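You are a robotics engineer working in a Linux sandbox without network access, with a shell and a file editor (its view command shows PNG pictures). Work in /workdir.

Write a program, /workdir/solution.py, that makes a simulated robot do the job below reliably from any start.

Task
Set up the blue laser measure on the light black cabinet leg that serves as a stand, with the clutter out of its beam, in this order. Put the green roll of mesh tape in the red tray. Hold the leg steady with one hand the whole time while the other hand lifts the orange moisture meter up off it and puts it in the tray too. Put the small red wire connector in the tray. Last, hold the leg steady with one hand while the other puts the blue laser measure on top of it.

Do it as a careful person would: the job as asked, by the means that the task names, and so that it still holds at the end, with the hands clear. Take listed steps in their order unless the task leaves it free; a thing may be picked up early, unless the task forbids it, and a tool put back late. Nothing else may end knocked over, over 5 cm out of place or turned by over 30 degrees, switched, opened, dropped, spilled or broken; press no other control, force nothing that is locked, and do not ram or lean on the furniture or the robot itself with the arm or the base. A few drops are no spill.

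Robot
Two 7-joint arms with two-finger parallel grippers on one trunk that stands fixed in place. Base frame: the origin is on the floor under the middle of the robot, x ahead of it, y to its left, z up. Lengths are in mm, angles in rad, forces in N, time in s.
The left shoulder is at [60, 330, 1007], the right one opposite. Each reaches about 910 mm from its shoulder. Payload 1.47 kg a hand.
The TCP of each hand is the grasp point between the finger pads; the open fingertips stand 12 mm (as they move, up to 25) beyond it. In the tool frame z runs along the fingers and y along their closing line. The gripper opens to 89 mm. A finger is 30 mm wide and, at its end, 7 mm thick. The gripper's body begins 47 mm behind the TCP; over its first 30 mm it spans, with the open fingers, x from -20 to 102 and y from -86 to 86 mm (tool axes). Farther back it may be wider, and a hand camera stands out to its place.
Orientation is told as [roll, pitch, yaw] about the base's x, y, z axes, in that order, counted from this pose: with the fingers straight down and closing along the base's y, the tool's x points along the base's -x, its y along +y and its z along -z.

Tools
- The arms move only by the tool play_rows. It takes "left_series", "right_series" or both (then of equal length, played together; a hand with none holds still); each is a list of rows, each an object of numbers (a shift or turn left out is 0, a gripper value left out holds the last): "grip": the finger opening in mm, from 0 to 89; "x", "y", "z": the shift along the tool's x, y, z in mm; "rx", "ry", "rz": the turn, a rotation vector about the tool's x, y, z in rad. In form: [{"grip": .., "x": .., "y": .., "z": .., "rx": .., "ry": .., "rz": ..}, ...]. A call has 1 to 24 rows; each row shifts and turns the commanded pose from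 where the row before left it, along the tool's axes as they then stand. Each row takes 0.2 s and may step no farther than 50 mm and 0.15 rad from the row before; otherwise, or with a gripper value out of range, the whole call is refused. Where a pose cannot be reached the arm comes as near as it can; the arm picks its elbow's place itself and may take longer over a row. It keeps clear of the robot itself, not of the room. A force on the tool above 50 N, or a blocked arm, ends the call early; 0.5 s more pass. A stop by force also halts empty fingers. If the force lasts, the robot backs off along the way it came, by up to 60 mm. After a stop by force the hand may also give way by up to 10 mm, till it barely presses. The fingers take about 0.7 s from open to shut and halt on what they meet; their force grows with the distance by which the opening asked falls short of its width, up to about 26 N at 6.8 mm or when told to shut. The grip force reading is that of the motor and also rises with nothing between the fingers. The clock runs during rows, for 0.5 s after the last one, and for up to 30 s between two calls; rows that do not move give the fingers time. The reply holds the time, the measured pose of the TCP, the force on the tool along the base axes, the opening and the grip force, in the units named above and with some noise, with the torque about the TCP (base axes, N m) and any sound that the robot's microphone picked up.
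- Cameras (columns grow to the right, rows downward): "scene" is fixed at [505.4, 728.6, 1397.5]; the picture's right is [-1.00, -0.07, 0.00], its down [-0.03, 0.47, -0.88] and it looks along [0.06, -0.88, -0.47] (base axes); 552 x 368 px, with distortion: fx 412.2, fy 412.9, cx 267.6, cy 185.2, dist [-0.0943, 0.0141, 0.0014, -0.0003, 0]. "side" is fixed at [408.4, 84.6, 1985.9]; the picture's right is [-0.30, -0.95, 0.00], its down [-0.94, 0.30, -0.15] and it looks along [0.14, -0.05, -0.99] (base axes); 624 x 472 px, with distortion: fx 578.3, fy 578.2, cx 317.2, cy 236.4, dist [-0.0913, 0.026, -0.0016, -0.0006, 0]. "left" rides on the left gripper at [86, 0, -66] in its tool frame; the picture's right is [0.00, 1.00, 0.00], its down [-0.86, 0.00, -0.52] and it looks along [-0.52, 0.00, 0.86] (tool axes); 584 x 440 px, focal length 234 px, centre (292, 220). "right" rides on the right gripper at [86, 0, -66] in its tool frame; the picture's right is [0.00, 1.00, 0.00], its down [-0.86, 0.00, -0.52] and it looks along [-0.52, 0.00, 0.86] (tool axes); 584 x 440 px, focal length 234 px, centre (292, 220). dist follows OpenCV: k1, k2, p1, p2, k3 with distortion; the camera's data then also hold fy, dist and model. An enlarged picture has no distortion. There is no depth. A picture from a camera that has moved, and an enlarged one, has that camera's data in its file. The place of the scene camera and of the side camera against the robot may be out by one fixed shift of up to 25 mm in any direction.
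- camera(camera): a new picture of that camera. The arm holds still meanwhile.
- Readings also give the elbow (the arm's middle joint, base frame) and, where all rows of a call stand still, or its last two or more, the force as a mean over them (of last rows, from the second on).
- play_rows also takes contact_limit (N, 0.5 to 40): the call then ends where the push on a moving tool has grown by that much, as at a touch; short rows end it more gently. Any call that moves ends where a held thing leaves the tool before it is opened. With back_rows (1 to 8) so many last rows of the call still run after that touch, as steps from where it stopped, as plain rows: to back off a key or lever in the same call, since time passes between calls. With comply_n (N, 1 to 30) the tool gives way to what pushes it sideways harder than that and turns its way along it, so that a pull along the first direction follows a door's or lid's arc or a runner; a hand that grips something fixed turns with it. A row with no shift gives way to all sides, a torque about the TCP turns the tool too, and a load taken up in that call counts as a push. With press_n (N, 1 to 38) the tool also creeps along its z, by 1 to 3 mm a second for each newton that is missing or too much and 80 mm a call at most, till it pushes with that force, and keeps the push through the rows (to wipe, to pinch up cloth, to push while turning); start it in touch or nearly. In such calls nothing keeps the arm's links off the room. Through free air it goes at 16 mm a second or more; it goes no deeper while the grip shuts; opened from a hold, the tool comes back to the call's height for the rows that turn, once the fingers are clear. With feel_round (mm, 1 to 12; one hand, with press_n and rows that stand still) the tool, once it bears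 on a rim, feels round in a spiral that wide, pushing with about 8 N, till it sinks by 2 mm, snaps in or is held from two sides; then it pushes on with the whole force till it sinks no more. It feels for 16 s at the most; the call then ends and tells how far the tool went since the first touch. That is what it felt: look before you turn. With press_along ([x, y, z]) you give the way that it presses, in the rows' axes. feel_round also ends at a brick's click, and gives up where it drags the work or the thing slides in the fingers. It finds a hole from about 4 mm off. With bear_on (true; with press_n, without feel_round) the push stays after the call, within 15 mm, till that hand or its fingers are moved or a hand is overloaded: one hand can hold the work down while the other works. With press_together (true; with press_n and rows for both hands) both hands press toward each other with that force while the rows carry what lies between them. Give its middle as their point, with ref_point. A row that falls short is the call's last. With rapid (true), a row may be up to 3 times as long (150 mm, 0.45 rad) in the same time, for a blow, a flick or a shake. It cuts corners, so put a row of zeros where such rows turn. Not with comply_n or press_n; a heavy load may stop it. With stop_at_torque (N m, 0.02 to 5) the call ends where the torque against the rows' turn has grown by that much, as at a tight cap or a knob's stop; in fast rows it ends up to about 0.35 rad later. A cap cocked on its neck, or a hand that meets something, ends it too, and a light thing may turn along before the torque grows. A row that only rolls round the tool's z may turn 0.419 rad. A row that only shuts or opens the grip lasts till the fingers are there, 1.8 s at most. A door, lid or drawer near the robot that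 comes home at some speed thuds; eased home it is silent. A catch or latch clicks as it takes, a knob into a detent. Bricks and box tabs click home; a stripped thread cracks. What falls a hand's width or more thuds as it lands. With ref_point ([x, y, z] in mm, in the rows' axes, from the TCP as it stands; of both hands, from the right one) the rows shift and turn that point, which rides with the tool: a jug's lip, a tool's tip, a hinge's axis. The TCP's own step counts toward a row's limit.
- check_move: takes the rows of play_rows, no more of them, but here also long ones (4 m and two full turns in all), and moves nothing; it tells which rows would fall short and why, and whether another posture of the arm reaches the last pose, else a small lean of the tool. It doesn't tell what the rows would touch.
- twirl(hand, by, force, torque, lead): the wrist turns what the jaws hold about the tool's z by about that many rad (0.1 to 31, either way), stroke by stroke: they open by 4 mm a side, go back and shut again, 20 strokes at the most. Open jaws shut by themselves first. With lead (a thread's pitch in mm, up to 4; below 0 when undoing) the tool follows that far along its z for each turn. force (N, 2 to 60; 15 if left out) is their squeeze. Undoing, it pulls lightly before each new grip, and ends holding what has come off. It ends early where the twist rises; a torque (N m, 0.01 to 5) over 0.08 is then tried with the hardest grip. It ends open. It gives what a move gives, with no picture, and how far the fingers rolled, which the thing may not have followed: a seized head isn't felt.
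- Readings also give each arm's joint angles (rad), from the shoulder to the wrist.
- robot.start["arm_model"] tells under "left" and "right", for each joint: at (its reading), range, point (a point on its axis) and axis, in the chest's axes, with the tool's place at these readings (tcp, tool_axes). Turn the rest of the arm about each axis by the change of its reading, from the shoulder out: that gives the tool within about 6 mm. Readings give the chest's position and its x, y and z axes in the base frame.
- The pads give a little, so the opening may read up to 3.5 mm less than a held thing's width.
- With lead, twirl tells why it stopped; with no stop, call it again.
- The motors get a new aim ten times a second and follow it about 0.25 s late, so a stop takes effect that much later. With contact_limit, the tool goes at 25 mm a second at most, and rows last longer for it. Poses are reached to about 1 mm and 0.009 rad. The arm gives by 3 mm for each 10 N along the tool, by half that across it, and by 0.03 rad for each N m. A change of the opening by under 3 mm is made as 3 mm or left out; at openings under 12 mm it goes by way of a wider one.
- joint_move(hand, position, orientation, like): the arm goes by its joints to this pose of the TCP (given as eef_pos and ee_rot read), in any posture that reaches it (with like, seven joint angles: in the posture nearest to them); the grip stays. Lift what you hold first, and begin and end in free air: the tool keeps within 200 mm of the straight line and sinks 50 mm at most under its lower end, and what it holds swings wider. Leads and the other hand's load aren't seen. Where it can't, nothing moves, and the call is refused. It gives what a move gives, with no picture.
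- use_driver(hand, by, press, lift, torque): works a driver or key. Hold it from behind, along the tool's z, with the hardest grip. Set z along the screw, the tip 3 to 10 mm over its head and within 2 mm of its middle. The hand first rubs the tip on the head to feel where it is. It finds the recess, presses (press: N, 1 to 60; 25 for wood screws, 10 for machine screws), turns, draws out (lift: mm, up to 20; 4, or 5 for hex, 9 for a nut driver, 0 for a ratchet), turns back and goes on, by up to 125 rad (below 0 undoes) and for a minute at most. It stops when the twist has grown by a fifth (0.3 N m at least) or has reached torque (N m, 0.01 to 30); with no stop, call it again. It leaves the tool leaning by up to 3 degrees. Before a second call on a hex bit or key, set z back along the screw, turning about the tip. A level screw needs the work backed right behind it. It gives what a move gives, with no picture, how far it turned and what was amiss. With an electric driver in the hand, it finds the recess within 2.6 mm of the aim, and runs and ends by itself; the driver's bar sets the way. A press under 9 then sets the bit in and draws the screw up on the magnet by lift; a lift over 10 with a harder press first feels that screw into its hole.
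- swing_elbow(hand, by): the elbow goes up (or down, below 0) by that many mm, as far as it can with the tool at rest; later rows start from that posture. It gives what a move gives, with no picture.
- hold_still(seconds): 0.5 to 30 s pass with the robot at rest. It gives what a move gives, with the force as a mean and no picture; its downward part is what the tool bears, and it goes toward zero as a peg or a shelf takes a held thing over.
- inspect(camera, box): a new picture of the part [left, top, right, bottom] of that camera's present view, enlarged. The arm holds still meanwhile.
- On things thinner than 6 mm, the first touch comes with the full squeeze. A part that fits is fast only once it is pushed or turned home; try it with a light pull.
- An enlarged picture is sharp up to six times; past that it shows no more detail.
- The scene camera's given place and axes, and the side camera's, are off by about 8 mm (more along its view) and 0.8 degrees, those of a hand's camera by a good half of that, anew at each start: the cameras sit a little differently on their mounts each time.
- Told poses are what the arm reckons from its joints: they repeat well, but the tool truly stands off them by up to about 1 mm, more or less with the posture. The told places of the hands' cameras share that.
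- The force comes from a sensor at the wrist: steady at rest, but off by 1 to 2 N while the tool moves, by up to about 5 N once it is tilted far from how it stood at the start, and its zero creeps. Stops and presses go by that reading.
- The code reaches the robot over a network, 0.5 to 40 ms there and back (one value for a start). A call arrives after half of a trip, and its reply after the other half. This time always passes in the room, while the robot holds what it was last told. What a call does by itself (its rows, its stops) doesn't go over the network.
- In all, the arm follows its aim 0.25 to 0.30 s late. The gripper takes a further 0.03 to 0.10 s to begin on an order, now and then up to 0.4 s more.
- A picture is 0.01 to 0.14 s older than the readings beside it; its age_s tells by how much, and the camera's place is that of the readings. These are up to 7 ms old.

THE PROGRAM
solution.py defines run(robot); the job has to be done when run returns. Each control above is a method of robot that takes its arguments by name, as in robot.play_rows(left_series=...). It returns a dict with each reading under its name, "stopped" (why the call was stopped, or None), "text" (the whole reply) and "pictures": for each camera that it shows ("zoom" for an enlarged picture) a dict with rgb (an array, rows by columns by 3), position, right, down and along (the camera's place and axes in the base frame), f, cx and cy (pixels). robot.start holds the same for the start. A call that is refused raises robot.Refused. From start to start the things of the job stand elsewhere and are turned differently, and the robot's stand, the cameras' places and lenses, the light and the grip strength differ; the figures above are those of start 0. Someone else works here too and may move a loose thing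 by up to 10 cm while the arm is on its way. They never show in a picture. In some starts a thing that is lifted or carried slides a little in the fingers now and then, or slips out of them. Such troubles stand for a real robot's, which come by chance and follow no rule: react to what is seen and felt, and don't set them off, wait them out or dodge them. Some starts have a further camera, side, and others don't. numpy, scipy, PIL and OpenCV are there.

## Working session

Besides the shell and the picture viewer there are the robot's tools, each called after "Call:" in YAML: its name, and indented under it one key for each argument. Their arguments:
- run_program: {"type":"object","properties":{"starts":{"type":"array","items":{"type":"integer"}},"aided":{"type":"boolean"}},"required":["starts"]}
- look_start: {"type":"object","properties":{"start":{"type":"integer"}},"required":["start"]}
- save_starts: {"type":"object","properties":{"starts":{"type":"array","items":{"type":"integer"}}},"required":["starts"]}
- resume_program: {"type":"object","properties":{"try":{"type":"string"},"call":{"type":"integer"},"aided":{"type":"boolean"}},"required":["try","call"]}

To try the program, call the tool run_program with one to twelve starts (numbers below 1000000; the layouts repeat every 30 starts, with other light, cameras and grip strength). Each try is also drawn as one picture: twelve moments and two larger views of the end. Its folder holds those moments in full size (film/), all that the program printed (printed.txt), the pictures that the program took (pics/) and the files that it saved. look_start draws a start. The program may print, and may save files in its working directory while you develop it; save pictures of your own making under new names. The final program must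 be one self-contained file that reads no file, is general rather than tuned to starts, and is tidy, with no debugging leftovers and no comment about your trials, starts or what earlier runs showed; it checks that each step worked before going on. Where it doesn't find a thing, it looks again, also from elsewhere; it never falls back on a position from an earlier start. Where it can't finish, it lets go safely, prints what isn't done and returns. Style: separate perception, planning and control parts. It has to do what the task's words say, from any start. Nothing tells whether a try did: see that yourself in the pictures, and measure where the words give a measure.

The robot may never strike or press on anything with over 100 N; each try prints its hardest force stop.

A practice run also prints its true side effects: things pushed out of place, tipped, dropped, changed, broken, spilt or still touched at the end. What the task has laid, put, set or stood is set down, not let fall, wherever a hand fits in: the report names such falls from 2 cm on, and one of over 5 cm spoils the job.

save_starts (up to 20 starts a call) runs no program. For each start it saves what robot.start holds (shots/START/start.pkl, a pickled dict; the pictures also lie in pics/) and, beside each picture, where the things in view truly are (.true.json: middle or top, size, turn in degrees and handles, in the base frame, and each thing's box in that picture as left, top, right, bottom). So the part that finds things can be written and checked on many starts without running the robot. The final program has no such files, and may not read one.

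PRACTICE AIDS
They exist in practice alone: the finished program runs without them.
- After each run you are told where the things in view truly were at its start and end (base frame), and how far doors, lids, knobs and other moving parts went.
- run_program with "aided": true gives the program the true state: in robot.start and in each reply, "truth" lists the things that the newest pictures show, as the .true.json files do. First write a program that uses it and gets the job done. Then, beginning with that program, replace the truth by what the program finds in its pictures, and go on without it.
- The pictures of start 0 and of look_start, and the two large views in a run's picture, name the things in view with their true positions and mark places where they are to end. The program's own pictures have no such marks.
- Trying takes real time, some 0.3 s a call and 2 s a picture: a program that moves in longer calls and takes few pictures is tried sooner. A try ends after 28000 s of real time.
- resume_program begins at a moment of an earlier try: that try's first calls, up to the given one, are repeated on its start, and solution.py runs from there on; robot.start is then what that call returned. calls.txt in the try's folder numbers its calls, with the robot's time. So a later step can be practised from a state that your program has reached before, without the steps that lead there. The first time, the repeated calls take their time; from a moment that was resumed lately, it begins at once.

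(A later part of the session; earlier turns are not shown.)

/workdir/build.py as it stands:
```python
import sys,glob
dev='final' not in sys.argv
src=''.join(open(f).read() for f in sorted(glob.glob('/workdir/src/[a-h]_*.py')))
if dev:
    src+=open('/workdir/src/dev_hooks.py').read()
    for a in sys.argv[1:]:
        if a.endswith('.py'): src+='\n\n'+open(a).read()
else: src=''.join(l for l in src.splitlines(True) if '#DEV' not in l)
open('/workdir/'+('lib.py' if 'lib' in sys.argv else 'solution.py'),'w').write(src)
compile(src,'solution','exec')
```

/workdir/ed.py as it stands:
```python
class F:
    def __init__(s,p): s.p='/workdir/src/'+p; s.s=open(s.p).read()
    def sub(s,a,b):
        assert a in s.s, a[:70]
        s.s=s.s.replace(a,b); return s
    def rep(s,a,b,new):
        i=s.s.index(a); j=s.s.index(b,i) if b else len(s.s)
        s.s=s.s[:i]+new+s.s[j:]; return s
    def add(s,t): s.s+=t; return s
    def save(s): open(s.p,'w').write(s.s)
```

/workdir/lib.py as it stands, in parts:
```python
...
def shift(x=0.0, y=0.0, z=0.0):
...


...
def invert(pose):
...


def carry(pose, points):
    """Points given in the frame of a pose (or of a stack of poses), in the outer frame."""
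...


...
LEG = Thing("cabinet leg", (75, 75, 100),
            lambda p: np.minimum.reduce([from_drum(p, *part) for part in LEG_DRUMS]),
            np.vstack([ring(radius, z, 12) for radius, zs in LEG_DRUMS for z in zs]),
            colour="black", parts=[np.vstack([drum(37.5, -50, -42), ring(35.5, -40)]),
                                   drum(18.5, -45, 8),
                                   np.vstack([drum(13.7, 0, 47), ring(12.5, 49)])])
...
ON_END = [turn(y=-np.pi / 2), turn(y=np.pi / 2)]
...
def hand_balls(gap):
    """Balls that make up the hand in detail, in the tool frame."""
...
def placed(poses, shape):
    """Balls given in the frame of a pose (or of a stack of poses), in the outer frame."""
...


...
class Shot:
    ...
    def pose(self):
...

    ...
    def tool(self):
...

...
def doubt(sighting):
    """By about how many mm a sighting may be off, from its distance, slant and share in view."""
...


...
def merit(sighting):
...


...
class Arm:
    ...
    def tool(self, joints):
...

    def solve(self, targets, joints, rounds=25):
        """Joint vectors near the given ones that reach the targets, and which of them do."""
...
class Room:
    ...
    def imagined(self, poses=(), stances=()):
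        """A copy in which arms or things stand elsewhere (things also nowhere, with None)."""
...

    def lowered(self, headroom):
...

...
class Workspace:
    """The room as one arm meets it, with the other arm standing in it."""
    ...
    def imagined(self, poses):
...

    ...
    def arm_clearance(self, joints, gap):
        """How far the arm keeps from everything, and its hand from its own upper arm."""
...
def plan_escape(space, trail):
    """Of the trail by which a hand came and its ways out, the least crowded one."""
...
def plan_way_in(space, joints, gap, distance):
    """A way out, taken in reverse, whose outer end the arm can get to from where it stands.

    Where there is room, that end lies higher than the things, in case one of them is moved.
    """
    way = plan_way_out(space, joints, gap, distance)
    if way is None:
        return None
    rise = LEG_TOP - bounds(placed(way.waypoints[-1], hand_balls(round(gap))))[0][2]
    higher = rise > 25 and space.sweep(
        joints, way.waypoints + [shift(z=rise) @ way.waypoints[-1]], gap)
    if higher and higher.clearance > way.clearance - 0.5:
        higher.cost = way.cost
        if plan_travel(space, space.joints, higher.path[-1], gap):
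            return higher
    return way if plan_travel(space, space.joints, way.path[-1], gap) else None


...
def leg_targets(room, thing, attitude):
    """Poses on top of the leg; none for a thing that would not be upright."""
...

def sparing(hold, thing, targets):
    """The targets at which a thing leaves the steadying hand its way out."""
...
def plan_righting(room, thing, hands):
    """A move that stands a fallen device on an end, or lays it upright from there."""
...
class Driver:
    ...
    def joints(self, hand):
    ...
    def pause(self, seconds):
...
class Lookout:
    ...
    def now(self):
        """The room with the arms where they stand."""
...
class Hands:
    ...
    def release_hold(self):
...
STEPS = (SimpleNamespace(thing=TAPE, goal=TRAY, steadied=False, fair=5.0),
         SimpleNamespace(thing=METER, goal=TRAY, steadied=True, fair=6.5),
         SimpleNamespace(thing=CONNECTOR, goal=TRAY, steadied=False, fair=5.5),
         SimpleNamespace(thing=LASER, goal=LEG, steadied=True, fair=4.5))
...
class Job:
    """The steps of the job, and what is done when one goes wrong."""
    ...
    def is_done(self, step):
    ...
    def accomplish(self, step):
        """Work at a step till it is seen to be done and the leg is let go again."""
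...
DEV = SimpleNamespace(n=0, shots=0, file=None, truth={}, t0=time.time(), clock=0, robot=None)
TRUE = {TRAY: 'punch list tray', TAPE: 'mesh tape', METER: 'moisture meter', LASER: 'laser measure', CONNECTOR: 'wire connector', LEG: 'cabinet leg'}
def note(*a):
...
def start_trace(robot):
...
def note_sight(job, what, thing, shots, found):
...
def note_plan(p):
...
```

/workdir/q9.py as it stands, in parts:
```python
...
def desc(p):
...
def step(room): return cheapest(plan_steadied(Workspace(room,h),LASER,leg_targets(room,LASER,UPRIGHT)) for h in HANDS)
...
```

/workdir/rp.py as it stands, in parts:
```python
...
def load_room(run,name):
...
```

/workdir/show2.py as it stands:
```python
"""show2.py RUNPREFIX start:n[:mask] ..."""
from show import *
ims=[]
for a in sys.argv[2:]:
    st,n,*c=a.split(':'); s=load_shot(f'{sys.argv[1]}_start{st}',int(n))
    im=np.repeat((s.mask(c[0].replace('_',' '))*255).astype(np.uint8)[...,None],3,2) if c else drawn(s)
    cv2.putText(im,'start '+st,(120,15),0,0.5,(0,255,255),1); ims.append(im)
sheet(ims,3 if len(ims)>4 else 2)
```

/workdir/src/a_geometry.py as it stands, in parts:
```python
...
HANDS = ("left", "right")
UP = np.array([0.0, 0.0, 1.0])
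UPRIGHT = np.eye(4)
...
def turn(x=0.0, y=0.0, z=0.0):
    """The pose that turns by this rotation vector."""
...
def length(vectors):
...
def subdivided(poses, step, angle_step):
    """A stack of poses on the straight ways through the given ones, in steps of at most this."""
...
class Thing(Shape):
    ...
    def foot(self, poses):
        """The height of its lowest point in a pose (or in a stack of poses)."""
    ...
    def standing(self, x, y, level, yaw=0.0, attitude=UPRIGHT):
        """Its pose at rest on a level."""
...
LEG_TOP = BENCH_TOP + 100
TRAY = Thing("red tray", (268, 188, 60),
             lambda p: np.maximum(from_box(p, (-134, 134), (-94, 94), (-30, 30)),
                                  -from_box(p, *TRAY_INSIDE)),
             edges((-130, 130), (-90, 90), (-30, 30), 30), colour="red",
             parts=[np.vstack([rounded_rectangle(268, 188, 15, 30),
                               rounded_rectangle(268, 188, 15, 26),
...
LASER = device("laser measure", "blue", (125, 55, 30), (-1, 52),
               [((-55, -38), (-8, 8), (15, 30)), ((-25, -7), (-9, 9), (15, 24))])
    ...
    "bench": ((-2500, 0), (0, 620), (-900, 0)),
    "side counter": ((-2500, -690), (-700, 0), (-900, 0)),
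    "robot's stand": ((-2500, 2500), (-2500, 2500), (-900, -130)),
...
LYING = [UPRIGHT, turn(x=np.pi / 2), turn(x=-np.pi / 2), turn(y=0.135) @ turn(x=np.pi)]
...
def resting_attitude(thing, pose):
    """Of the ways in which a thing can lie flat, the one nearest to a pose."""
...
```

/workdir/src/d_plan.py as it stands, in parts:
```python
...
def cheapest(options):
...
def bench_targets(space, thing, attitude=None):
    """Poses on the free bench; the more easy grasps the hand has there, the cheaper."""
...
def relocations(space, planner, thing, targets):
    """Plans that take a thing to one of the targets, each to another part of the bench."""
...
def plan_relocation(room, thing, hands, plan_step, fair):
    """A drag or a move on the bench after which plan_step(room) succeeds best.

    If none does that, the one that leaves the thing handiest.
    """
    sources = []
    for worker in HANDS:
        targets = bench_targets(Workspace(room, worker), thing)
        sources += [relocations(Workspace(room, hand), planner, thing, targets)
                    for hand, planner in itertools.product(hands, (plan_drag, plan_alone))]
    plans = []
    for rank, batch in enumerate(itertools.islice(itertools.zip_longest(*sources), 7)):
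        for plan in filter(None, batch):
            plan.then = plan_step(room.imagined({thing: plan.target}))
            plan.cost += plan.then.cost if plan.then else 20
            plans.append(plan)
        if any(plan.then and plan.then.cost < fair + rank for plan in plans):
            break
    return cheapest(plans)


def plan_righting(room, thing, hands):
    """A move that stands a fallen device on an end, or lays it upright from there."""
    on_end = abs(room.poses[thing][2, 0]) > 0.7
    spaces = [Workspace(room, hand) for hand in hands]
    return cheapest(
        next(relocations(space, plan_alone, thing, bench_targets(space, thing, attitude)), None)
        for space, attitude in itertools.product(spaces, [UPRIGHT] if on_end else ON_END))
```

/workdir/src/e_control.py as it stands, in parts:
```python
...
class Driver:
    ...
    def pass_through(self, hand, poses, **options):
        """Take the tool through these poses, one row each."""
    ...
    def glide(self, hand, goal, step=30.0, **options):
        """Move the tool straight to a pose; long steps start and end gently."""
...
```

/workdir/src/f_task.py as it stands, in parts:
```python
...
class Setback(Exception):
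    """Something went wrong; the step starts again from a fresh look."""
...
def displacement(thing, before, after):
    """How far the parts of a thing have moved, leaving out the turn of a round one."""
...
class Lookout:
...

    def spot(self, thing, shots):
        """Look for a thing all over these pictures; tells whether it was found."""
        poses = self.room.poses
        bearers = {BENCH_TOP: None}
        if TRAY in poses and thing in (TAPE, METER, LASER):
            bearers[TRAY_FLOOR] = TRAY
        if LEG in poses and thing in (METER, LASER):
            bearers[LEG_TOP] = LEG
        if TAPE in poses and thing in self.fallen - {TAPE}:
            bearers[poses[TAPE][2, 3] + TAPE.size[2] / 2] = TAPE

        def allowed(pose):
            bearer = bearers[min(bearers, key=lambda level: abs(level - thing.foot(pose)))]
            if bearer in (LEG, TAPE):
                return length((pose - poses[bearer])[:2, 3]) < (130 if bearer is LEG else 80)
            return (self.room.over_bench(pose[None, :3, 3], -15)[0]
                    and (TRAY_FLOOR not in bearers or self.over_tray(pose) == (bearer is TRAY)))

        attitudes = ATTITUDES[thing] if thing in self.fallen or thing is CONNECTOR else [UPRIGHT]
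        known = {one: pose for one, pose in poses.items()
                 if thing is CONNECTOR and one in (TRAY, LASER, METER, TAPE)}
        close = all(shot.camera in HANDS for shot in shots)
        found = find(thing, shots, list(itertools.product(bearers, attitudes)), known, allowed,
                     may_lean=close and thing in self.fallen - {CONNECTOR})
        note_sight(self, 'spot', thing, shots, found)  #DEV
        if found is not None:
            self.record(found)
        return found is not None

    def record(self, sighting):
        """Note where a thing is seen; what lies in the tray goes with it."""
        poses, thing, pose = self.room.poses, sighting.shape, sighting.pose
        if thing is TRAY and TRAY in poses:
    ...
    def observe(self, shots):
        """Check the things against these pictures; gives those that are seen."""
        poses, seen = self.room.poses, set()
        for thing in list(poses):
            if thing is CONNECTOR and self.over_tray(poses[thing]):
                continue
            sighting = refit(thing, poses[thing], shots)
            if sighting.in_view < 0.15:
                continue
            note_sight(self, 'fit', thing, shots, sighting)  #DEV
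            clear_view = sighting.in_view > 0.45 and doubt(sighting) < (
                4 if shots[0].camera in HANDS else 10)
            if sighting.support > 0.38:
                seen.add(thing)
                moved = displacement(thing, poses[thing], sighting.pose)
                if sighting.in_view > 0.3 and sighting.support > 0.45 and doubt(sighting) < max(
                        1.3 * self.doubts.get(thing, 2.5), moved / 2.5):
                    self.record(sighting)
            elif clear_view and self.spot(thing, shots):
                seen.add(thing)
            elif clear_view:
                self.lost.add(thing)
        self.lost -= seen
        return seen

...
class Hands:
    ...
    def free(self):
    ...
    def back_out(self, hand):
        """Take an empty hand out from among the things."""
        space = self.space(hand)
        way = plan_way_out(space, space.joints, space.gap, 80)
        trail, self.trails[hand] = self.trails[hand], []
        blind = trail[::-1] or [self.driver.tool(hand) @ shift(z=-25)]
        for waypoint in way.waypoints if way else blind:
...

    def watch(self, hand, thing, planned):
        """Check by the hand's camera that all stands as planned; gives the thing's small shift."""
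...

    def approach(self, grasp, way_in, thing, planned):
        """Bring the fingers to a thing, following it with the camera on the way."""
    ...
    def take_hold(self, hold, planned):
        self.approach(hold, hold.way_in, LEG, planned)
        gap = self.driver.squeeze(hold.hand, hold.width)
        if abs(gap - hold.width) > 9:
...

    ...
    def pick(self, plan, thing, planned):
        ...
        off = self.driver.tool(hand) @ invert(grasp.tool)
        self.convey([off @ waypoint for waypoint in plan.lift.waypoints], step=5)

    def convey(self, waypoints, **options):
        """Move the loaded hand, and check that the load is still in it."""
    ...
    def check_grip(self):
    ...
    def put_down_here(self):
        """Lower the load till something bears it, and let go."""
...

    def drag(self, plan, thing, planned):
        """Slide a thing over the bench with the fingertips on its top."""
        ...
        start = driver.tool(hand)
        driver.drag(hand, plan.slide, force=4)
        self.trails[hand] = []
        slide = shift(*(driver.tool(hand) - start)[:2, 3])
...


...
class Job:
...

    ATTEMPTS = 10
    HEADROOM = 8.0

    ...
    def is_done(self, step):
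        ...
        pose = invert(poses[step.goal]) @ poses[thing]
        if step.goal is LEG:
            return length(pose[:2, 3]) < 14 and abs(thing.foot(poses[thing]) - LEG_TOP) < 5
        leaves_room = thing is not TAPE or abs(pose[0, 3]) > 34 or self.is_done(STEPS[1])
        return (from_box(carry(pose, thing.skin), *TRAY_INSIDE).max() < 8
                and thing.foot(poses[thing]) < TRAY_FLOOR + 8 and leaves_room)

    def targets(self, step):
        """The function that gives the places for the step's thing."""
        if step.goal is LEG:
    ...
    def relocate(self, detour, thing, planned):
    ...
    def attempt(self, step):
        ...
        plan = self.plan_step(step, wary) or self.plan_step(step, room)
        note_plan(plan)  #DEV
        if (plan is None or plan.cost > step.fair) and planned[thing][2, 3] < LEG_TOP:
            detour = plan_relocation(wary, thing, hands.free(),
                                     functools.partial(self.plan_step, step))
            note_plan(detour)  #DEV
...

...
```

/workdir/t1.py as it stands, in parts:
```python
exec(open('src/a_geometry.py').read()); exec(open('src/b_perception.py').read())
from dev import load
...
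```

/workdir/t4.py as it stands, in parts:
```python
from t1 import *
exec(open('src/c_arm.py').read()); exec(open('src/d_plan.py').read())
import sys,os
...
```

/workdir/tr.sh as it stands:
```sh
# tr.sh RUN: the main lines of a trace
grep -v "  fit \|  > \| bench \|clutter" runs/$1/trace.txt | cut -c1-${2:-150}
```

```bash
cd /workdir && cat > q13.py <<'E'
from rp import *
room=load_room('020_start29','s064'); sp=Workspace(room,'left'); tool=sp.arm.tool(sp.joints)
print(tool[:3,3],np.degrees(np.arcsin(-tool[2,2])), room.poses[LEG][:3,3])
t=tool.copy(); t[:3,3]=[543.9,221.2,928.9]
for ext in (0,4):
    tt=t@shift(z=ext); g=placed(tt,hand_balls(78))[:,None]
    for name,f in (('fix',room.from_fixtures),('things',room.from_things),('arm',sp.from_other_arm)):
        d=f(g); k=np.argmin(d); print(name,'%.1f'%d[k],hand_balls(78)[k],carry(invert(room.bench),g[k,:,:3]))
    j,_=sp.arm.solve(tt[None],sp.joints[None]); print('arm',sp.arm_clearance(j,78))
E
python q13.py; grep -n -A3 "PLAN" runs/020_start29/trace.txt | grep PLAN | cut -c1-120; grep " bench " runs/020_start29/trace.txt | cut -c1-80; sed -n '/320.7/,$p' runs/020_start29/trace.txt | grep "> l" | head -12 | cut -c1-100
```

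```text
[542.3 260.5 937.2] 11.21530423050936 [544.6 203.5 940. ]
fix 7.8 [-57. -17. -83.   2.] [[-436.9   -9.8   -0.8]]
things 11.1 [-15.   39.   16.1   0. ] [[-324.4   30.4   20.9]]
arm 54.0 [-15.   39.  -24.9   0. ] [[-351.5    0.6   28.9]]
arm [21.]
fix 4.9 [-57. -17. -83.   2.] [[-434.2   -6.9   -1.6]]
things 10.2 [-15.   39.   16.1   0. ] [[-321.8   33.3   20.1]]
arm 54.0 [-15.   39.  -24.9   0. ] [[-348.8    3.5   28.1]]
arm [21.]
31: 27.2|  49 PLAN 1 r 2.3(g0.7 t12 x53 o28|d1.6 sh0 cl2) None
72:100.1|  64 PLAN 2 r 3.7(g1.5 t24 x49 o28|d1.3 sh0 cl2) hold 0.7 spare 54 slope 11
173:183.2|  68 PLAN 3 none
174:183.2|  71 PLAN 4 l 21.7(g0.6 t0 x19 o28|d0.1 sh0 cl7) None
236:224.5|  75 PLAN 5 l 3.0(g0.7 t15 x22 o28|d2.3 sh0 cl5) None
297:264.3|  77 PLAN 6 none
298:264.3|  83 PLAN 7 l 4.4(g0.6 t24 x15 o28|d0.6 sh0 cl4) None
335:305.2|  86 PLAN 8 r 2.2(g0.8 t34 x34 o28|d0.4 sh0 cl16) hold 0.7 spare 19 slope 11
366:327.6|  88 PLAN 9 r 2.2(g0.8 t34 x34 o28|d0.3 sh0 cl16) hold 0.7 spare 19 slope 11
  0.0|   2 bench [258.8  -1.7] -135.00 {'scene': array([-10.8,   7.8,   2.6,   0
 27.2|   3 bench [250.9   3.6] -136.00 {'scene': array([-7.4,  5.7,  8. ,  0.2, 
320.7|  86   > l play_ 6 [543.9 221.2 928.9] F [ 0.5 -0.2  0.2] g 78.00  stopped in row 6 (left hand
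323.2|  86   > l play_ 10 [541.6 299.8 944.3] F [ 0.4 -0.3  0.1] g 78.00   
326.7|  86   > l joint 0 [ 221.   533.7 1056.7] F [-0.1  0.  -0.3] g 78.00  dq 0.03  
327.6|  86   > l play_ 1 [ 221.5  534.4 1057.5] F [0.5 0.  0. ] g 88.70   
330.6|  88   > l play_ 1 [ 221.4  534.4 1057.4] F [0.5 0.  0.1] g 78.00   
334.0|  88   > l joint 0 [ 501.   294.  1032.1] F [ 0.4 -0.1  0. ] g 78.00  dq 0.03  
338.0|  88   > l play_ 11 [500.  295.  946.5] F [ 0.7 -0.2  0.2] g 78.00   
340.4|  88   > l play_ 6 [520.5 255.6 936.9] F [0.4 0.  0.2] g 78.00   
342.9|  88   > l play_ 6 [539.2 215.4 928.2] F [0.4 0.1 0.2] g 78.00   
345.7|  88   > l play_ 9 [539.1 215.5 928.3] F [0.4 0.2 0.2] g 35.70   
381.7|  89   > l play_ 6 [539.  215.3 928.3] F [ 0.5 -0.1  0.2] g 78.00   
384.2|  89   > l play_ 10 [505.4 286.4 943.7] F [ 0.  -0.2  0.2] g 78.00   
```

```bash
cd /workdir && cat > /tmp/e3.py <<'E'
import sys; sys.path.insert(0,'/workdir')
from ed import F
F('a_geometry.py').sub('''    "side counter"''','''    "bench's edging": ((-2500, 6), (-6, 20), (-60, 0)),
    "side counter"''').save()
F('e_control.py').rep('    def drag(self','XXXX' and None,'''    def press_through(self, hand, poses, direction, force):
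        """Take the tool through these poses while it presses in a direction."""
        return self.pass_through(hand, poses, press_n=force,
                                 press_along=(direction @ self.tool(hand)[:3, :3]).tolist())
''').save()
p=F('f_task.py')
p.rep('    def spot(self, thing, shots):','        poses = self.room.poses\n        bearers','''    def seek(self, thing, shots):
        """The best sighting of a thing anywhere in these pictures, or None."""
''')
p.sub('''        note_sight(self, 'spot', thing, shots, found)  #DEV
        if found is not None:
''','''        note_sight(self, 'spot', thing, shots, found)  #DEV
        return found

    def spot(self, thing, shots):
        """Look for a thing all over these pictures; tells whether it was found."""
        found = self.seek(thing, shots)
        if found is not None:
''')
p.rep('            clear_view = sighting.in_view','        self.lost -= seen','''            close = shots[0].camera in HANDS
            clear_view = sighting.in_view > 0.45 and doubt(sighting) < (4 if close else 10)
            rival = clear_view and sighting.support < (0.72 if close else 0.5) and self.seek(
                thing, shots)
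            if rival and (sighting.support < 0.38 or merit(rival) > sighting.support + 0.15):
                seen.add(thing)
                self.record(rival)
            elif sighting.support > 0.38:
                seen.add(thing)
                moved = displacement(thing, poses[thing], sighting.pose)
                if sighting.in_view > 0.3 and sighting.support > 0.45 and doubt(sighting) < max(
                        1.3 * self.doubts.get(thing, 2.5), moved / 2.5):
                    self.record(sighting)
            elif clear_view:
                self.lost.add(thing)
''')
p.rep("        blind = trail[::-1]","    def watch",'''        if way is None:
            note('escape')  #DEV
            for waypoint in plan_escape(space, trail[::-1]):
                self.driver.glide(hand, waypoint, step=5, contact_limit=8)
        else:
            for waypoint in way.waypoints:
                self.driver.glide(hand, waypoint, step=12)

''')
p.sub('''        self.approach(hold, hold.way_in, LEG, planned)
''','''        moved = self.approach(hold, hold.way_in, LEG, planned)
        hold.way_out.tools = moved @ hold.way_out.tools
''')
p.sub('''        self.convey([off @ waypoint for waypoint in plan.lift.waypoints], step=5)
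''','''        try:
            self.convey([off @ pose for pose in plan.lift.waypoints], step=5, contact_limit=15)
        except Setback:
            if not (plan.lift.slides and self.lookout.load):
                raise
            self.work_loose()

    def work_loose(self):
        """Draw a load that is wedged by the wall toward the bench's front, rocking it."""
        load, driver, front = self.lookout.load, self.driver, -self.room.bench[:3, 1]
        start = driver.tool(load.hand)
        for stroke in range(30):
            tool = driver.tool(load.hand)
            if (tool - start)[:3, 3] @ front > 20:
                return
            pivot = shift(*((tool @ load.held)[:3, 3] - 0.9 * load.thing.radius * front))
            angles = 0.12 * (-1) ** stroke * np.sin(np.arange(1, 7) * np.pi / 6)
            driver.press_through(load.hand, [pivot @ turn(z=angle) @ invert(pivot) @ tool
                                             for angle in angles], front, min(35, 26 + 2 * stroke))
            self.check_grip()
        self.put_down_here()
        raise Setback(f"the {load.thing.name} is stuck")
''')
p.sub('''        driver.drag(hand, plan.slide, force=4)
''','''        driver.press_through(hand, subdivided([start, plan.slide @ start], 7, 1)[1:], -UP, 4)
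''')
p.sub('''            return length(pose[:2, 3]) < 14 and abs(thing.foot(poses[thing]) - LEG_TOP) < 5
''','''            return (length(pose[:2, 3]) < 14 and pose[2, 2] > 0.99
                    and abs(thing.foot(poses[thing]) - LEG_TOP) < 5)
''')
p.sub('''        if step.goal is LEG:
            return leg_targets
        return functools.partial(tray_targets, ends=self.tape_ends)

    def plan_step(self, step, room):
        thing, hands = step.thing, self.hands
        targets = self.targets(step)(room, thing, resting_attitude(thing, room.poses[thing]))
''','''        hold = self.hands.hold
        if step.goal is TRAY:
            return functools.partial(tray_targets, ends=self.tape_ends)
        if hold is None:
            return leg_targets
        return lambda room, thing, attitude: sparing(hold, thing, leg_targets(room, thing, attitude))

    def plan_step(self, step, room):
        """The best plan for a step; for a device that can't go on the leg as it lies, a turn."""
        thing, hands = step.thing, self.hands
        attitude = resting_attitude(thing, room.poses[thing])
        if step.goal is LEG and attitude is not UPRIGHT:
            return plan_righting(room, thing, hands.free())
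        targets = self.targets(step)(room, thing, attitude)
''')
p.sub('''        note_plan(plan)  #DEV
        if (plan is None or''','''        note_plan(plan)  #DEV
        if hasattr(plan, "targets"):
            return self.relocate(plan, thing, planned)
        if (plan is None or''')
p.sub('functools.partial(self.plan_step, step))','functools.partial(self.plan_step, step), step.fair)')
p.sub('ATTEMPTS = 10','ATTEMPTS = 15')
p.save()
E
python /tmp/e3.py && tail -12 src/e_control.py && cat > q14.py <<'E'
from mapv import *
room=load_room('020_start22','p07').lowered(8); print(room.poses[LASER])
x,y,_=room.poses[LASER][:3,3]
for att in LYING[1:]:
    r=room.imagined({LASER:LASER.standing(x,y,890,-0.05,att)}); t0=time.time()
    for k in range(2):
        p=plan_righting(r,LASER,HANDS); print(desc(p),p and p.target[:3,3],p and p.target[2,:3],p and len(p.targets[0]),'%.0fs'%(time.time()-t0))
        if not p: break
        r=r.imagined({LASER:p.target})
E
python q14.py
```

```text
        self.grip(hand, *np.arange(min(self.gap(hand) - 3, width + 15), width - 7, -3), 0)
        return self.gap(hand)

    def let_go(self, hand, opening):
        """Open the fingers, slowly at first."""
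        gap = self.gap(hand)
        self.grip(hand, *np.arange(gap + 1, min(opening - 3, gap + 14), 3), opening)

    def press_through(self, hand, poses, direction, force):
        """Take the tool through these poses while it presses in a direction."""
        return self.pass_through(hand, poses, press_n=force,
                                 press_along=(direction @ self.tool(hand)[:3, :3]).tolist())
[[  1.   -0.   -0.  767.4]
 [ -0.   -1.    0.  262.5]
 [ -0.   -0.   -1.  905. ]
 [  0.    0.    0.    1. ]]
l 2.6(g0.7 t24 x35 o28|d0.9 sh0 cl20 lvl74) [703.7 283.7 952.5] [-1.  0.  0.] 18 1s
- None None None 2s
l 2.6(g0.7 t24 x35 o28|d0.9 sh0 cl20 lvl74) [703.7 283.7 952.5] [-1.  0.  0.] 18 1s
l 3.4(g1.9 t24 x64 o28|d0.5 sh0 cl9 lvl22) [703.7 283.7 905. ] [0. 0. 1.] 18 3s
l 2.0(g0.6 t26 x15 o28|d0.4 sh0 cl16 lvl22) [661.3 241.3 952.5] [-1.  0.  0.] 18 2s
l 3.7(g2.1 t43 x65 o28|d0.5 sh0 cl5 lvl22) [661.3 241.3 905. ] [0. 0. 1.] 18 4s
```

```bash
cd /workdir && cat > /tmp/e4.py <<'E'
import sys; sys.path.insert(0,'/workdir')
from ed import F
F('d_plan.py').rep('    spaces = [Workspace(room, hand) for hand in hands]',None,'''    plans = []
    for hand, attitude in itertools.product(hands, [UPRIGHT] if on_end else ON_END):
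        space = Workspace(room, hand)
        found = relocations(space, plan_alone, thing, bench_targets(space, thing, attitude))
        plans.append(next((plan for plan in itertools.islice(found, 4) if on_end or plan_righting(
            room.imagined({thing: plan.target}), thing, hands)), None))
    return cheapest(plans)
''').save()
E
python /tmp/e4.py; python q14.py | tail -6; cat > mkresume.py <<'E'
"""mkresume.py RUN SHOT STEP [fallen]: writes x_resume.py, which goes on from the state of that shot"""
import sys,pickle,base64,subprocess
run,n,step=sys.argv[1],int(sys.argv[2]),int(sys.argv[3])
d=pickle.load(open(f'runs/{run}/s{n:03d}.pkl','rb')); r=pickle.load(open(f'runs/{run}/robot.pkl','rb'))
blob=base64.b64encode(pickle.dumps((r,d['room'],d['mounts']))).decode()
open('x_resume.py','w').write(f'''
def run(robot):
    import base64
    r, saved, mounts = pickle.loads(base64.b64decode({blob!r}))
    robot.start.update(r); robot.start['pictures'] = dict.fromkeys(mounts)
    start_trace(robot)
    job = Job(robot); room = job.room; T = {{t.name: t for t in TRUE}}
    room.bench = saved['bench']; room.poses.update({{T[k]: v for k, v in saved['poses'].items()}})
    room.clutter = None if saved['clutter'] is None else cKDTree(saved['clutter'])
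    job.lookout.mounts.update(mounts); DEV.room = room
    thing = STEPS[{step}].thing
    if {'fallen' in sys.argv}:
        job.lookout.fallen.add(thing); job.lookout.lost.add(thing)
    job.driver.pause(0.5)
    if {'held' in sys.argv}:
        job.hands.hold = SimpleNamespace(hand=min(HANDS, key=job.driver.gap), opening=78); job.lookout.now(); job.hands.release_hold()
    for step in STEPS[{step}:]:
        job.accomplish(step)
    print([job.is_done(s) for s in STEPS])
''')
subprocess.run([sys.executable,'build.py','x_resume.py'])
E
grep -n "30[0-9]\.[0-9] s" runs/020_start22/calls.txt; grep -n "28[0-3]\.[0-9] s" runs/020_start13/calls.txt; python mkresume.py 020_start22 68 3 fallen
```

```text
l 3.1(g0.9 t60 x31 o28|d1.2 sh0 cl11 lvl74) [746.1 241.3 952.5] [-1.  0.  0.] 18 5s
l 3.5(g1.9 t24 x64 o28|d0.6 sh0 cl9 lvl22) [682.5 262.5 905. ] [0. 0. 1.] 18 7s
l 2.6(g0.7 t24 x35 o28|d0.9 sh0 cl20 lvl74) [703.7 283.7 952.5] [-1.  0.  0.] 18 3s
l 3.4(g1.9 t24 x64 o28|d0.5 sh0 cl9 lvl22) [703.7 283.7 905. ] [0. 0. 1.] 18 5s
l 2.0(g0.6 t26 x15 o28|d0.4 sh0 cl16 lvl22) [661.3 241.3 952.5] [-1.  0.  0.] 18 4s
l 3.7(g2.1 t43 x65 o28|d0.5 sh0 cl5 lvl22) [661.3 241.3 905. ] [0. 0. 1.] 18 6s
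189:189 302.2 s joint_move
190:190 306.6 s play_rows
191:191 308.9 s joint_move
192:192 308.9 s camera
189:189 280.4 s joint_move
190:190 280.4 s camera
191:191 280.5 s camera
192:192 282.2 s play_rows
```

Call:
resume_program:
  try: "020_start22"
  call: 189
  aided: true

```text
start 22: the program ran to its end; ended at 554 s after 148 calls; force stops 0; side effects: none; picture: runs/023_start22/film.png
truly, at the start (base frame, mm): mesh tape middle [741.0, -259.0, 915.0], turned -58.0 degrees; punch list tray top [525.0, -2.0, 894.0], turned 36.0 degrees; cabinet leg middle [740.0, 108.0, 940.0], turned -135.0 degrees; moisture meter middle [735.0, 103.0, 1004.0], turned -135.0 degrees; wire connector middle [852.0, 161.0, 903.0], turned -164.0 degrees; laser measure middle [794.0, 323.0, 905.0], turned -48.0 degrees; punch list tray middle [525.0, -2.0, 920.0], turned 36.0 degrees
truly, at the end (base frame, mm): mesh tape middle [491.0, -34.0, 919.0], turned -26.0 degrees; cabinet leg middle [741.0, 109.0, 940.0], turned -137.0 degrees; moisture meter middle [586.0, 42.0, 908.0], turned 134.0 degrees; wire connector middle [497.0, -37.0, 907.0], turned 172.0 degrees; laser measure middle [740.0, 109.0, 1005.0], turned 170.0 degrees
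truly, parts that move: moisture meter power switch turns from 0 (shut) to 50 (open) degrees: -0 at the start, -0 to -0 on the way, -0 at the end; laser measure measure key slides from 0 (shut) to 4 (open) mm: -0 at the start, -0 to -0 on the way, -0 at the end; laser measure power switch turns from 0 (shut) to 50 (open) degrees: 0 at the start, 0 to 0 on the way, -0 at the end
Trying again to put the laser measure on the cabinet leg: there is no way to set the laser measure down
[np.True_, True, True, np.True_]
```

```bash
cd /workdir && bash tr.sh 023_start22 140; python mkresume.py 020_start13 69 3 fallen held
```

```text
313.4|   2       spot measure l1 [743.7 185.4 915.2] -1 up 0 sup 0.91 view 0.90 moved 81.30 err [-0.3  0.4 -1.8]
316.5|   2       spot tray s2,s3 [525.   -1.9 920. ] 36 up 1 sup 0.46 view 1.00 moved 0.54 
316.5|   7 PLAN 1 l 3.2(g1.0 t61 x31 o28|d1.2 sh0 cl19) None
330.4|   8       spot measure l4 none
339.2|   9 gripped laser measure 29.90 30
340.3|   9 in hand laser measure 1.00 0.35 1 [1.1 1.1 0.2] [ 0.1 -0.4 -0.2] s7 err [-0.4 -0.2 -2.3]
340.3|   9 delivery 0.63 short 0 cl 19.23 [701.3 227.7 952.5]
348.2|   9 in hand laser measure 1.00 0.34 1 [-1.1 -2.3 -0.1] [-0.4 -1.2  0.3] s8 err [0.  0.4 0.6]
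354.1|   9 set down True [ 0.5 -0.4  1.1]
361.9|  10       spot measure l9 [709.3 259.1 969. ] -92 up 0 sup 0.59 view 1.00 moved 36.32 err [ 7.3 31.1 17. ]
361.9|  10       spot measure l9 [709.3 259.1 969. ] -92 up 0 sup 0.59 view 1.00 moved 0.00 err [ 7.3 31.1 17. ]
365.4|  10       spot tray s10,s11 none
365.4|  11       spot measure s10,s11 [702.  230.1 952.5] 19 up -0 sup 0.83 view 1.00 moved 34.37 err [0.  2.1 0.5]
365.4|  13 PLAN 2 l 3.5(g1.9 t24 x64 o28|d0.6 sh0 cl9) None
373.7|  14       spot measure l13 [701.3 228.9 952.5] -1 up -0 sup 0.77 view 1.00 moved 0.77 err [-0.7  0.9  0.5]
379.2|  14 gripped laser measure 55.10 55
380.3|  14 in hand laser measure 0.89 0.63 1 [ 2.  -0.3  0.8] [0.2 0.1 0. ] s15 err [-1.6  0.3 -2.3]
380.3|  14 delivery 0.42 short 0 cl 8.05 [680.8 251.3 905. ]
387.6|  14 in hand laser measure 0.67 0.66 2 [ 1.1  0.  14.6] [  1.3 -15.8  -1.3] s16 err [ 0.1 -2.7 16.4]
387.6|  14 delivery 0.21 short 0 cl 7.15 [680.8 251.3 905. ]
390.7|  14 in hand laser measure 0.98 0.64 1 [-2.4  0.1 -7. ] [-0.9  8.2  0.4] s17 err [ 0.8 -3.5  5.4]
390.7|  14 delivery 0.21 short 0 cl 7.07 [680.8 251.3 905. ]
394.8|  14 in hand laser measure 0.67 0.61 2 [-7.4 -0.4 20.6] [ -0.  -22.5   0.1] s18 err [-1.7  4.5 26.3]
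394.8|  14 delivery 0.24 short 0 cl 5.99 [680.8 251.3 905. ]
397.9|  14 in hand laser measure 0.95 0.65 1 [ 1.5  0.1 -6.4] [-0.6  3.6  0.4] s19 err [-0.1 -1.5  6.2]
397.9|  14 SETBACK there is no way to set the laser measure down
397.9|  14 in hand laser measure 0.97 0.65 1 [ 0.1 -0.  -0.1] [-0.2 -0.   0.2] s20 err [-0.1 -1.6  6. ]
397.9|  14 delivery 0.54 short 0 cl 21.00 [659.  228.7 952.5]
404.3|  14 in hand laser measure 0.98 0.67 1 [ 0.2 -0.  -0.5] [ 0.3  0.3 -0.3] s21 err [-0.7 -6.  -1.7]
408.4|  14 set down True [ 0.2  0.2 -0.7]
418.3|  15       spot measure l22 none
418.3|  16       spot measure l23 [665.  242.9 949.4] 14 up 0 sup 0.72 view 1.00 moved 15.65 err [ 4.   1.9 -2.6]
421.7|  16       spot tray s24,s25 none
421.7|  17       spot measure s24,s25 [661.1 242.4 952.5] -5 up -0 sup 0.87 view 1.00 moved 5.01 err [0.1 1.4 0.5]
421.7|  20 PLAN 3 l 3.7(g2.1 t34 x65 o28|d0.4 sh0 cl7) None
438.8|  20 gripped laser measure 54.80 55
439.9|  20 in hand laser measure 0.98 0.62 1 [ 0.6 -0.2 -0.8] [-0.   0.2 -0.4] s29 err [-0.5 -0.7 -0.6]
439.9|  20 delivery 0.36 short 0 cl 7.43 [661.1 242.4 905. ]
446.5|  20 in hand laser measure 0.74 0.63 1 [ 1.  -0.  -6.8] [0.2 7.8 0.3] s30 err [-0.8 -0.6 -6.4]
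446.5|  20 delivery 0.24 short 0 cl 6.88 [661.1 242.4 905. ]
450.6|  20 in hand laser measure 0.70 0.61 1 [ 1.9 -0.3  6.5] [-0.5 -6.1 -0.1] s31 err [-1.1 -4.3 -0.1]
450.6|  20 delivery 0.19 short 0 cl 6.51 [661.1 242.4 905. ]
453.3|  20 in hand laser measure 0.71 0.62 2 [-6.9  0.1 19. ] [  0.5 -21.2  -0.1] s32 err [ 0.4  3.  19. ]
453.3|  20 delivery 0.20 short 0 cl 7.28 [661.1 242.4 905. ]
456.4|  20 in hand laser measure 0.97 0.63 1 [-0.9  0.1 -2.5] [0.3 2.3 0.1] s33 err [-0.7 -1.1 10.6]
460.3|  20 set down True [-0.5 -0.1  1.4]
468.1|  20       spot measure l34 [660.3 243.2 905. ] -98 up 1 sup 0.71 view 1.00 moved 1.08 err [-0.7  1.2 -0. ]
470.5|  21       spot tray s35,s36 [525.   -1.9 920. ] 36 up 1 sup 0.48 view 1.00 moved 0.50 
470.5|  22 PLAN 4 l 5.7(g1.0 t24 x34 o28|d1.9 sh0 cl7) hold 1.1 spare 7 slope 19
470.5|  64 PLAN 5 drag left [21.2 21.2] 6.95
504.4|  64       spot leg r37 [739.9 109.2 940. ] -0 up 1 sup 0.59 view 1.00 moved 1.84 err [-1.1  1.2 -0. ]
504.4|  64       spot measure r37 [659.5 246.  903.1] -98 up 1 sup 0.73 view 1.00 moved 3.50 err [-1.5  4.  -1.9]
506.7|  64       spot leg r38 [740.  112.1 940. ] 0 up 1 sup 0.50 view 1.00 moved 2.76 err [-1.   4.1 -0. ]
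525.5|  65 gripped laser measure 55.10 55
526.6|  65 in hand laser measure 0.98 0.78 1 [ 0.4 -0.1 -0.2] [0.3 0.2 0.3] s44 err [-0.7 -0.6 -0.2]
526.6|  65 delivery 2.45 short 0 cl 6.25 [ 739.7  109.3 1005. ]
533.7|  65 in hand laser measure 1.00 0.65 1 [ 0.2  0.1 -0.2] [-0.3  0.2 -0.2] s45 err [-1.   0.6 -0.4]
536.9|  65 set down True [-0.1 -0.3 -0.7]
541.6|  65       spot tray l46 [524.7  -2.3 920. ] 36 up 1 sup 0.61 view 0.62 moved 0.13 err [-0.3 -0.3 -0. ]
549.2|  65       spot leg r47 none
549.2|  66       spot measure r47 [ 738.4  103.4 1005. ] 161 up 1 sup 0.47 view 1.00 moved 5.98 err [-1.6 -5.6 -0. ]
```

Call:
resume_program:
  try: "020_start13"
  call: 189
  aided: true

```text
start 13: the program ran to its end; ended at 740 s after 251 calls; force stops 0; side effects: none; picture: runs/024_start13/film.png
truly, at the start (base frame, mm): mesh tape middle [643.0, -305.0, 915.0], turned -38.0 degrees; punch list tray top [425.0, -166.0, 894.0], turned -44.0 degrees; cabinet leg middle [619.0, 17.0, 940.0], turned -135.0 degrees; moisture meter middle [614.0, 12.0, 1004.0], turned -135.0 degrees; wire connector middle [508.0, 37.0, 903.0], turned 146.0 degrees; laser measure middle [746.0, 122.0, 905.0], turned 123.0 degrees; moisture meter power switch middle [655.0, 52.0, 1025.0], turned to -0.0 degrees (shut 0.0, open 50.0); punch list tray middle [425.0, -166.0, 920.0], turned -44.0 degrees
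truly, at the end (base frame, mm): mesh tape middle [395.0, -131.0, 919.0], turned -24.0 degrees; cabinet leg middle [620.0, 18.0, 940.0], turned -129.0 degrees; moisture meter middle [480.0, -220.0, 908.0], turned -142.0 degrees; wire connector middle [391.0, -133.0, 907.0], turned 157.0 degrees; laser measure middle [620.0, 18.0, 1005.0], turned -160.0 degrees; punch list tray middle [425.0, -166.0, 920.0], turned -44.0 degrees
truly, parts that move: moisture meter power switch turns from 0 (shut) to 50 (open) degrees: -0 at the start, -0 to -0 on the way, -0 at the end; laser measure measure key slides from 0 (shut) to 4 (open) mm: -0 at the start, -0 to -0 on the way, -0 at the end; laser measure power switch turns from 0 (shut) to 50 (open) degrees: 0 at the start, 0 to 0.1 on the way, -0 at the end
Trying again to put the laser measure on the cabinet leg: the laser measure is not where it was
Trying again to put the laser measure on the cabinet leg: there is no way to set the laser measure down
Trying again to put the laser measure on the cabinet leg: there is no way to set the laser measure down
Trying again to put the laser measure on the cabinet leg: the laser measure is not where it was
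Trying again to put the laser measure on the cabinet leg: there is no way to set the laser measure down
[np.True_, True, True, np.True_]
```

```bash
cd /workdir && bash tr.sh 024_start13 130 | grep -v "spot tray\|spot leg" | head -70; python show2.py 023 22:9 22:16 22:22 22:30 22:34 22:47
```

```text
286.3|   1       spot measure r1 none
290.7|  25 PLAN 1 r 3.2(g1.1 t60 x31 o28|d1.1 sh0 cl15) None
328.1|  25 gripped laser measure 30.10 30
329.2|  25 in hand laser measure 1.00 0.36 1 [ 1.6 -0.6  0.2] [ 0.5 -1.5 -0. ] s7 err [ 0.5  0.2 -0.9]
329.2|  25 delivery 0.86 short 0 cl 19.87 [510.9  10.3 952.5]
336.9|  25 in hand laser measure 0.98 0.36 1 [-0.7  2.6  0.1] [ 0.3 -3.2 -0. ] s8 err [-1.3 -1.7 -0.2]
344.3|  25 set down True [-0.9  0.8  2.6]
356.5|  26       spot measure l9 [536.6  20.6 925.8] -118 up 1 sup 0.57 view 1.00 moved 38.42 err [ 27.6   9.6 -26.2]
356.5|  27       spot measure l9 [536.6  20.6 925.8] -118 up 1 sup 0.57 view 1.00 moved 0.00 err [ 27.6   9.6 -26.2]
360.8|  28       spot measure s10,s11 [508.8  10.  952.5] 121 up 0 sup 0.58 view 1.00 moved 40.01 err [-0.2 -1.   0.5]
360.8|  31 PLAN 2 none
360.8|  99 PLAN 3 l 7.0(g1.3 t0 x58 o28|d1.2 sh0 cl21) None
394.1| 100       spot measure l12 none
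397.6| 101       spot measure l13 [508.9  10.4 951.5] -127 up 0 sup 0.62 view 1.00 moved 1.60 err [-0.1 -0.6 -0.5]
399.6| 102       spot measure l14 none
401.5| 102 SETBACK the laser measure is not where it was
407.4| 105 PLAN 4 r 3.8(g2.1 t34 x65 o28|d0.7 sh0 cl7) None
425.4| 105 gripped laser measure 55.20 55
426.5| 105 in hand laser measure 0.98 0.65 1 [ 0.5  0.  -2.3] [-0.1  1.3  0.1] s20 err [ 1.3 -0.5 -1.4]
426.5| 105 delivery 0.81 short 0 cl 8.05 [509.1  10.6 905. ]
434.9| 105 in hand laser measure 0.63 0.62 1 [-1.2  0.  -6.9] [ 0.1  7.5 -0.1] s21 err [-0.5  0.6 -9.5]
434.9| 105 delivery 0.96 short 0 cl 8.20 [509.1  10.6 905. ]
438.1| 105 in hand laser measure 1.00 0.64 2 [-0.1 -0.1 14.9] [ -0.  -15.6  -0.1] s22 err [-0.1 -0.1  5.8]
438.1| 105 delivery 0.24 short 0 cl 7.99 [509.1  10.6 905. ]
441.2| 105 in hand laser measure 0.66 0.63 1 [-1.  -0.  -5.7] [ 0.2  5.8 -0.2] s23 err [-0.  -1.3  2.1]
441.2| 106 delivery 0.21 short 0 cl 7.94 [509.1  10.6 905. ]
445.2| 106 in hand laser measure 0.98 0.63 1 [-0.9 -0.  -3.2] [0.  3.4 0.4] s24 err [ 0.3 -0.3 -1.1]
445.2| 106 SETBACK there is no way to set the laser measure down
445.2| 106 in hand laser measure 0.63 0.63 1 [-0.7  0.  -7. ] [-0.1  7.7  0.1] s25 err [-0.1  0.8 -8.1]
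445.2| 106 delivery 1.32 short 0 cl 21.00 [508.5  10.8 952.5]
454.3| 106 in hand laser measure 1.00 0.63 2 [-0.5 -0.1  7. ] [ 0.2 -7.9 -0.3] s26 err [-0.5  0.4 -0.9]
454.3| 106 delivery 0.37 short 0 cl 21.00 [508.5  10.8 952.5]
457.2| 106 in hand laser measure 0.74 0.65 1 [ 4.1  0.1 -0.4] [-0.4  0.2  0.4] s27 err [ 0.4  0.5 -1.1]
461.1| 106 set down True [-0.   0.6 -0.8]
473.6| 107       spot measure l28 [540.   20.3 934.3] -137 up -0 sup 0.58 view 1.00 moved 37.66 err [ 32.    9.3 -17.7]
473.6| 108       spot measure l28 [540.   20.3 934.3] -137 up -0 sup 0.58 view 1.00 moved 0.00 err [ 32.    9.3 -17.7]
477.8| 109       spot measure s29,s30 [508.4  12.6 952.5] 117 up 0 sup 0.72 view 1.00 moved 37.23 err [0.4 1.6 0.5]
477.8| 126 PLAN 5 r 4.2(g2.1 t60 x62 o28|d1.0 sh0 cl2) None
502.2| 127       spot measure r31 [508.1  12.  952.5] 84 up -0 sup 0.58 view 1.00 moved 0.62 err [0.1 1.  0.5]
510.2| 127 gripped laser measure 54.70 55
512.1| 127 in hand laser measure 0.81 0.65 1 [-12.6  -0.1   0.8] [ 0.3 -0.3 -0.1] s34 err [ 0.2 -0.2 -1.7]
512.1| 136 SETBACK there is no way to set the laser measure down
512.1| 136 in hand laser measure 0.85 0.65 1 [-0.1 -0.1 -0. ] [ 0.1 -0.  -0. ] s35 err [ 0.2  0.7 -0.8]
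512.1| 136 delivery 0.70 short 0 cl 16.89 [508.3  11.5 952.5]
524.6| 136 in hand laser measure 0.77 0.65 1 [0.4 0.1 0.1] [-0.   0.  -0.1] s36 err [ 0.2 -0.4 -0.8]
528.7| 136 set down True [ 0.3  0.1 -0.1]
541.4| 137       spot measure l37 [540.6  23.2 957.6] -137 up 0 sup 0.56 view 1.00 moved 34.67 err [31.6 12.2  5.6]
541.4| 138       spot measure l37 [540.6  23.2 957.6] -137 up 0 sup 0.56 view 1.00 moved 0.00 err [31.6 12.2  5.6]
545.6| 139       spot measure s38,s39 [510.8  10.4 952.5] 159 up -0 sup 0.69 view 1.00 moved 32.73 err [ 1.8 -0.6  0.5]
545.6| 142 PLAN 6 l 3.5(g2.0 t34 x65 o28|d0.5 sh0 cl7) None
553.1| 143       spot measure l40 [536.6  22.2 924. ] -136 up -0 sup 0.59 view 1.00 moved 40.18 err [ 27.6  11.2 -28. ]
555.2| 144       spot measure l41 [537.8  21.  930. ] -136 up 0 sup 0.59 view 1.00 moved 6.14 err [ 28.8  10.  -22. ]
557.2| 144 SETBACK the laser measure is not where it was
560.5| 145       spot measure s42,s43 [509.   12.5 952.5] 117 up -0 sup 0.70 view 1.00 moved 40.75 err [-0.   1.5  0.5]
560.5| 149 PLAN 7 l 3.9(g1.9 t24 x64 o28|d1.0 sh0 cl9) None
578.8| 150 gripped laser measure 54.70 55
580.0| 150 in hand laser measure 0.79 0.61 1 [-2.4  0.1  1.3] [ 0.2  0.5 -0.2] s47 err [ 0.3  0.9 -2.3]
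580.0| 150 delivery 0.74 short 0 cl 7.05 [509.   12.5 905. ]
588.2| 150 in hand laser measure 0.71 0.61 14 [0.4 0.1 6.7] [ 0.3 -7.4  0.8] s48 err [-0.1 -2.2  8.1]
588.2| 150 delivery 0.25 short 0 cl 6.95 [509.   12.5 905. ]
591.0| 150 in hand laser measure 0.76 0.61 9 [-1.   0.1 -9.1] [ 0.1 10.8  0.1] s49 err [ 0.8 -4.4 -2. ]
591.0| 150 delivery 0.52 short 0 cl 6.07 [509.   12.5 905. ]
595.1| 150 in hand laser measure 0.64 0.63 14 [ 3.7 -0.  11.2] [  0.2 -14.   -0. ] s50 err [ 0.  -0.6 10.7]
595.1| 150 delivery 0.26 short 0 cl 7.23 [509.   12.5 905. ]
599.3| 150 in hand laser measure 0.63 0.63 5 [-2.6 -0.2 16.2] [  0.1 -15.7  -0.2] s51 err [ 0.4 -5.6 25.8]
599.3| 150 SETBACK there is no way to set the laser measure down
599.3| 150 in hand laser measure 0.64 0.63 1 [-0.1 -0.   1.2] [ 0.2 -1.3  0.2] s52 err [ 0.5 -5.3 27.4]
599.3| 151 delivery 0.64 short 0 cl 21.00 [508.9  11.2 952.5]
605.3| 151 in hand laser measure 1.00 0.61 1 [ 12.9   0.3 -22.7] [-0.5 25.2 -0.4] s53 err [-0.3  0.3  1. ]
605.3| 151 delivery 0.41 short 0 cl 21.00 [508.9  11.2 952.5]
```

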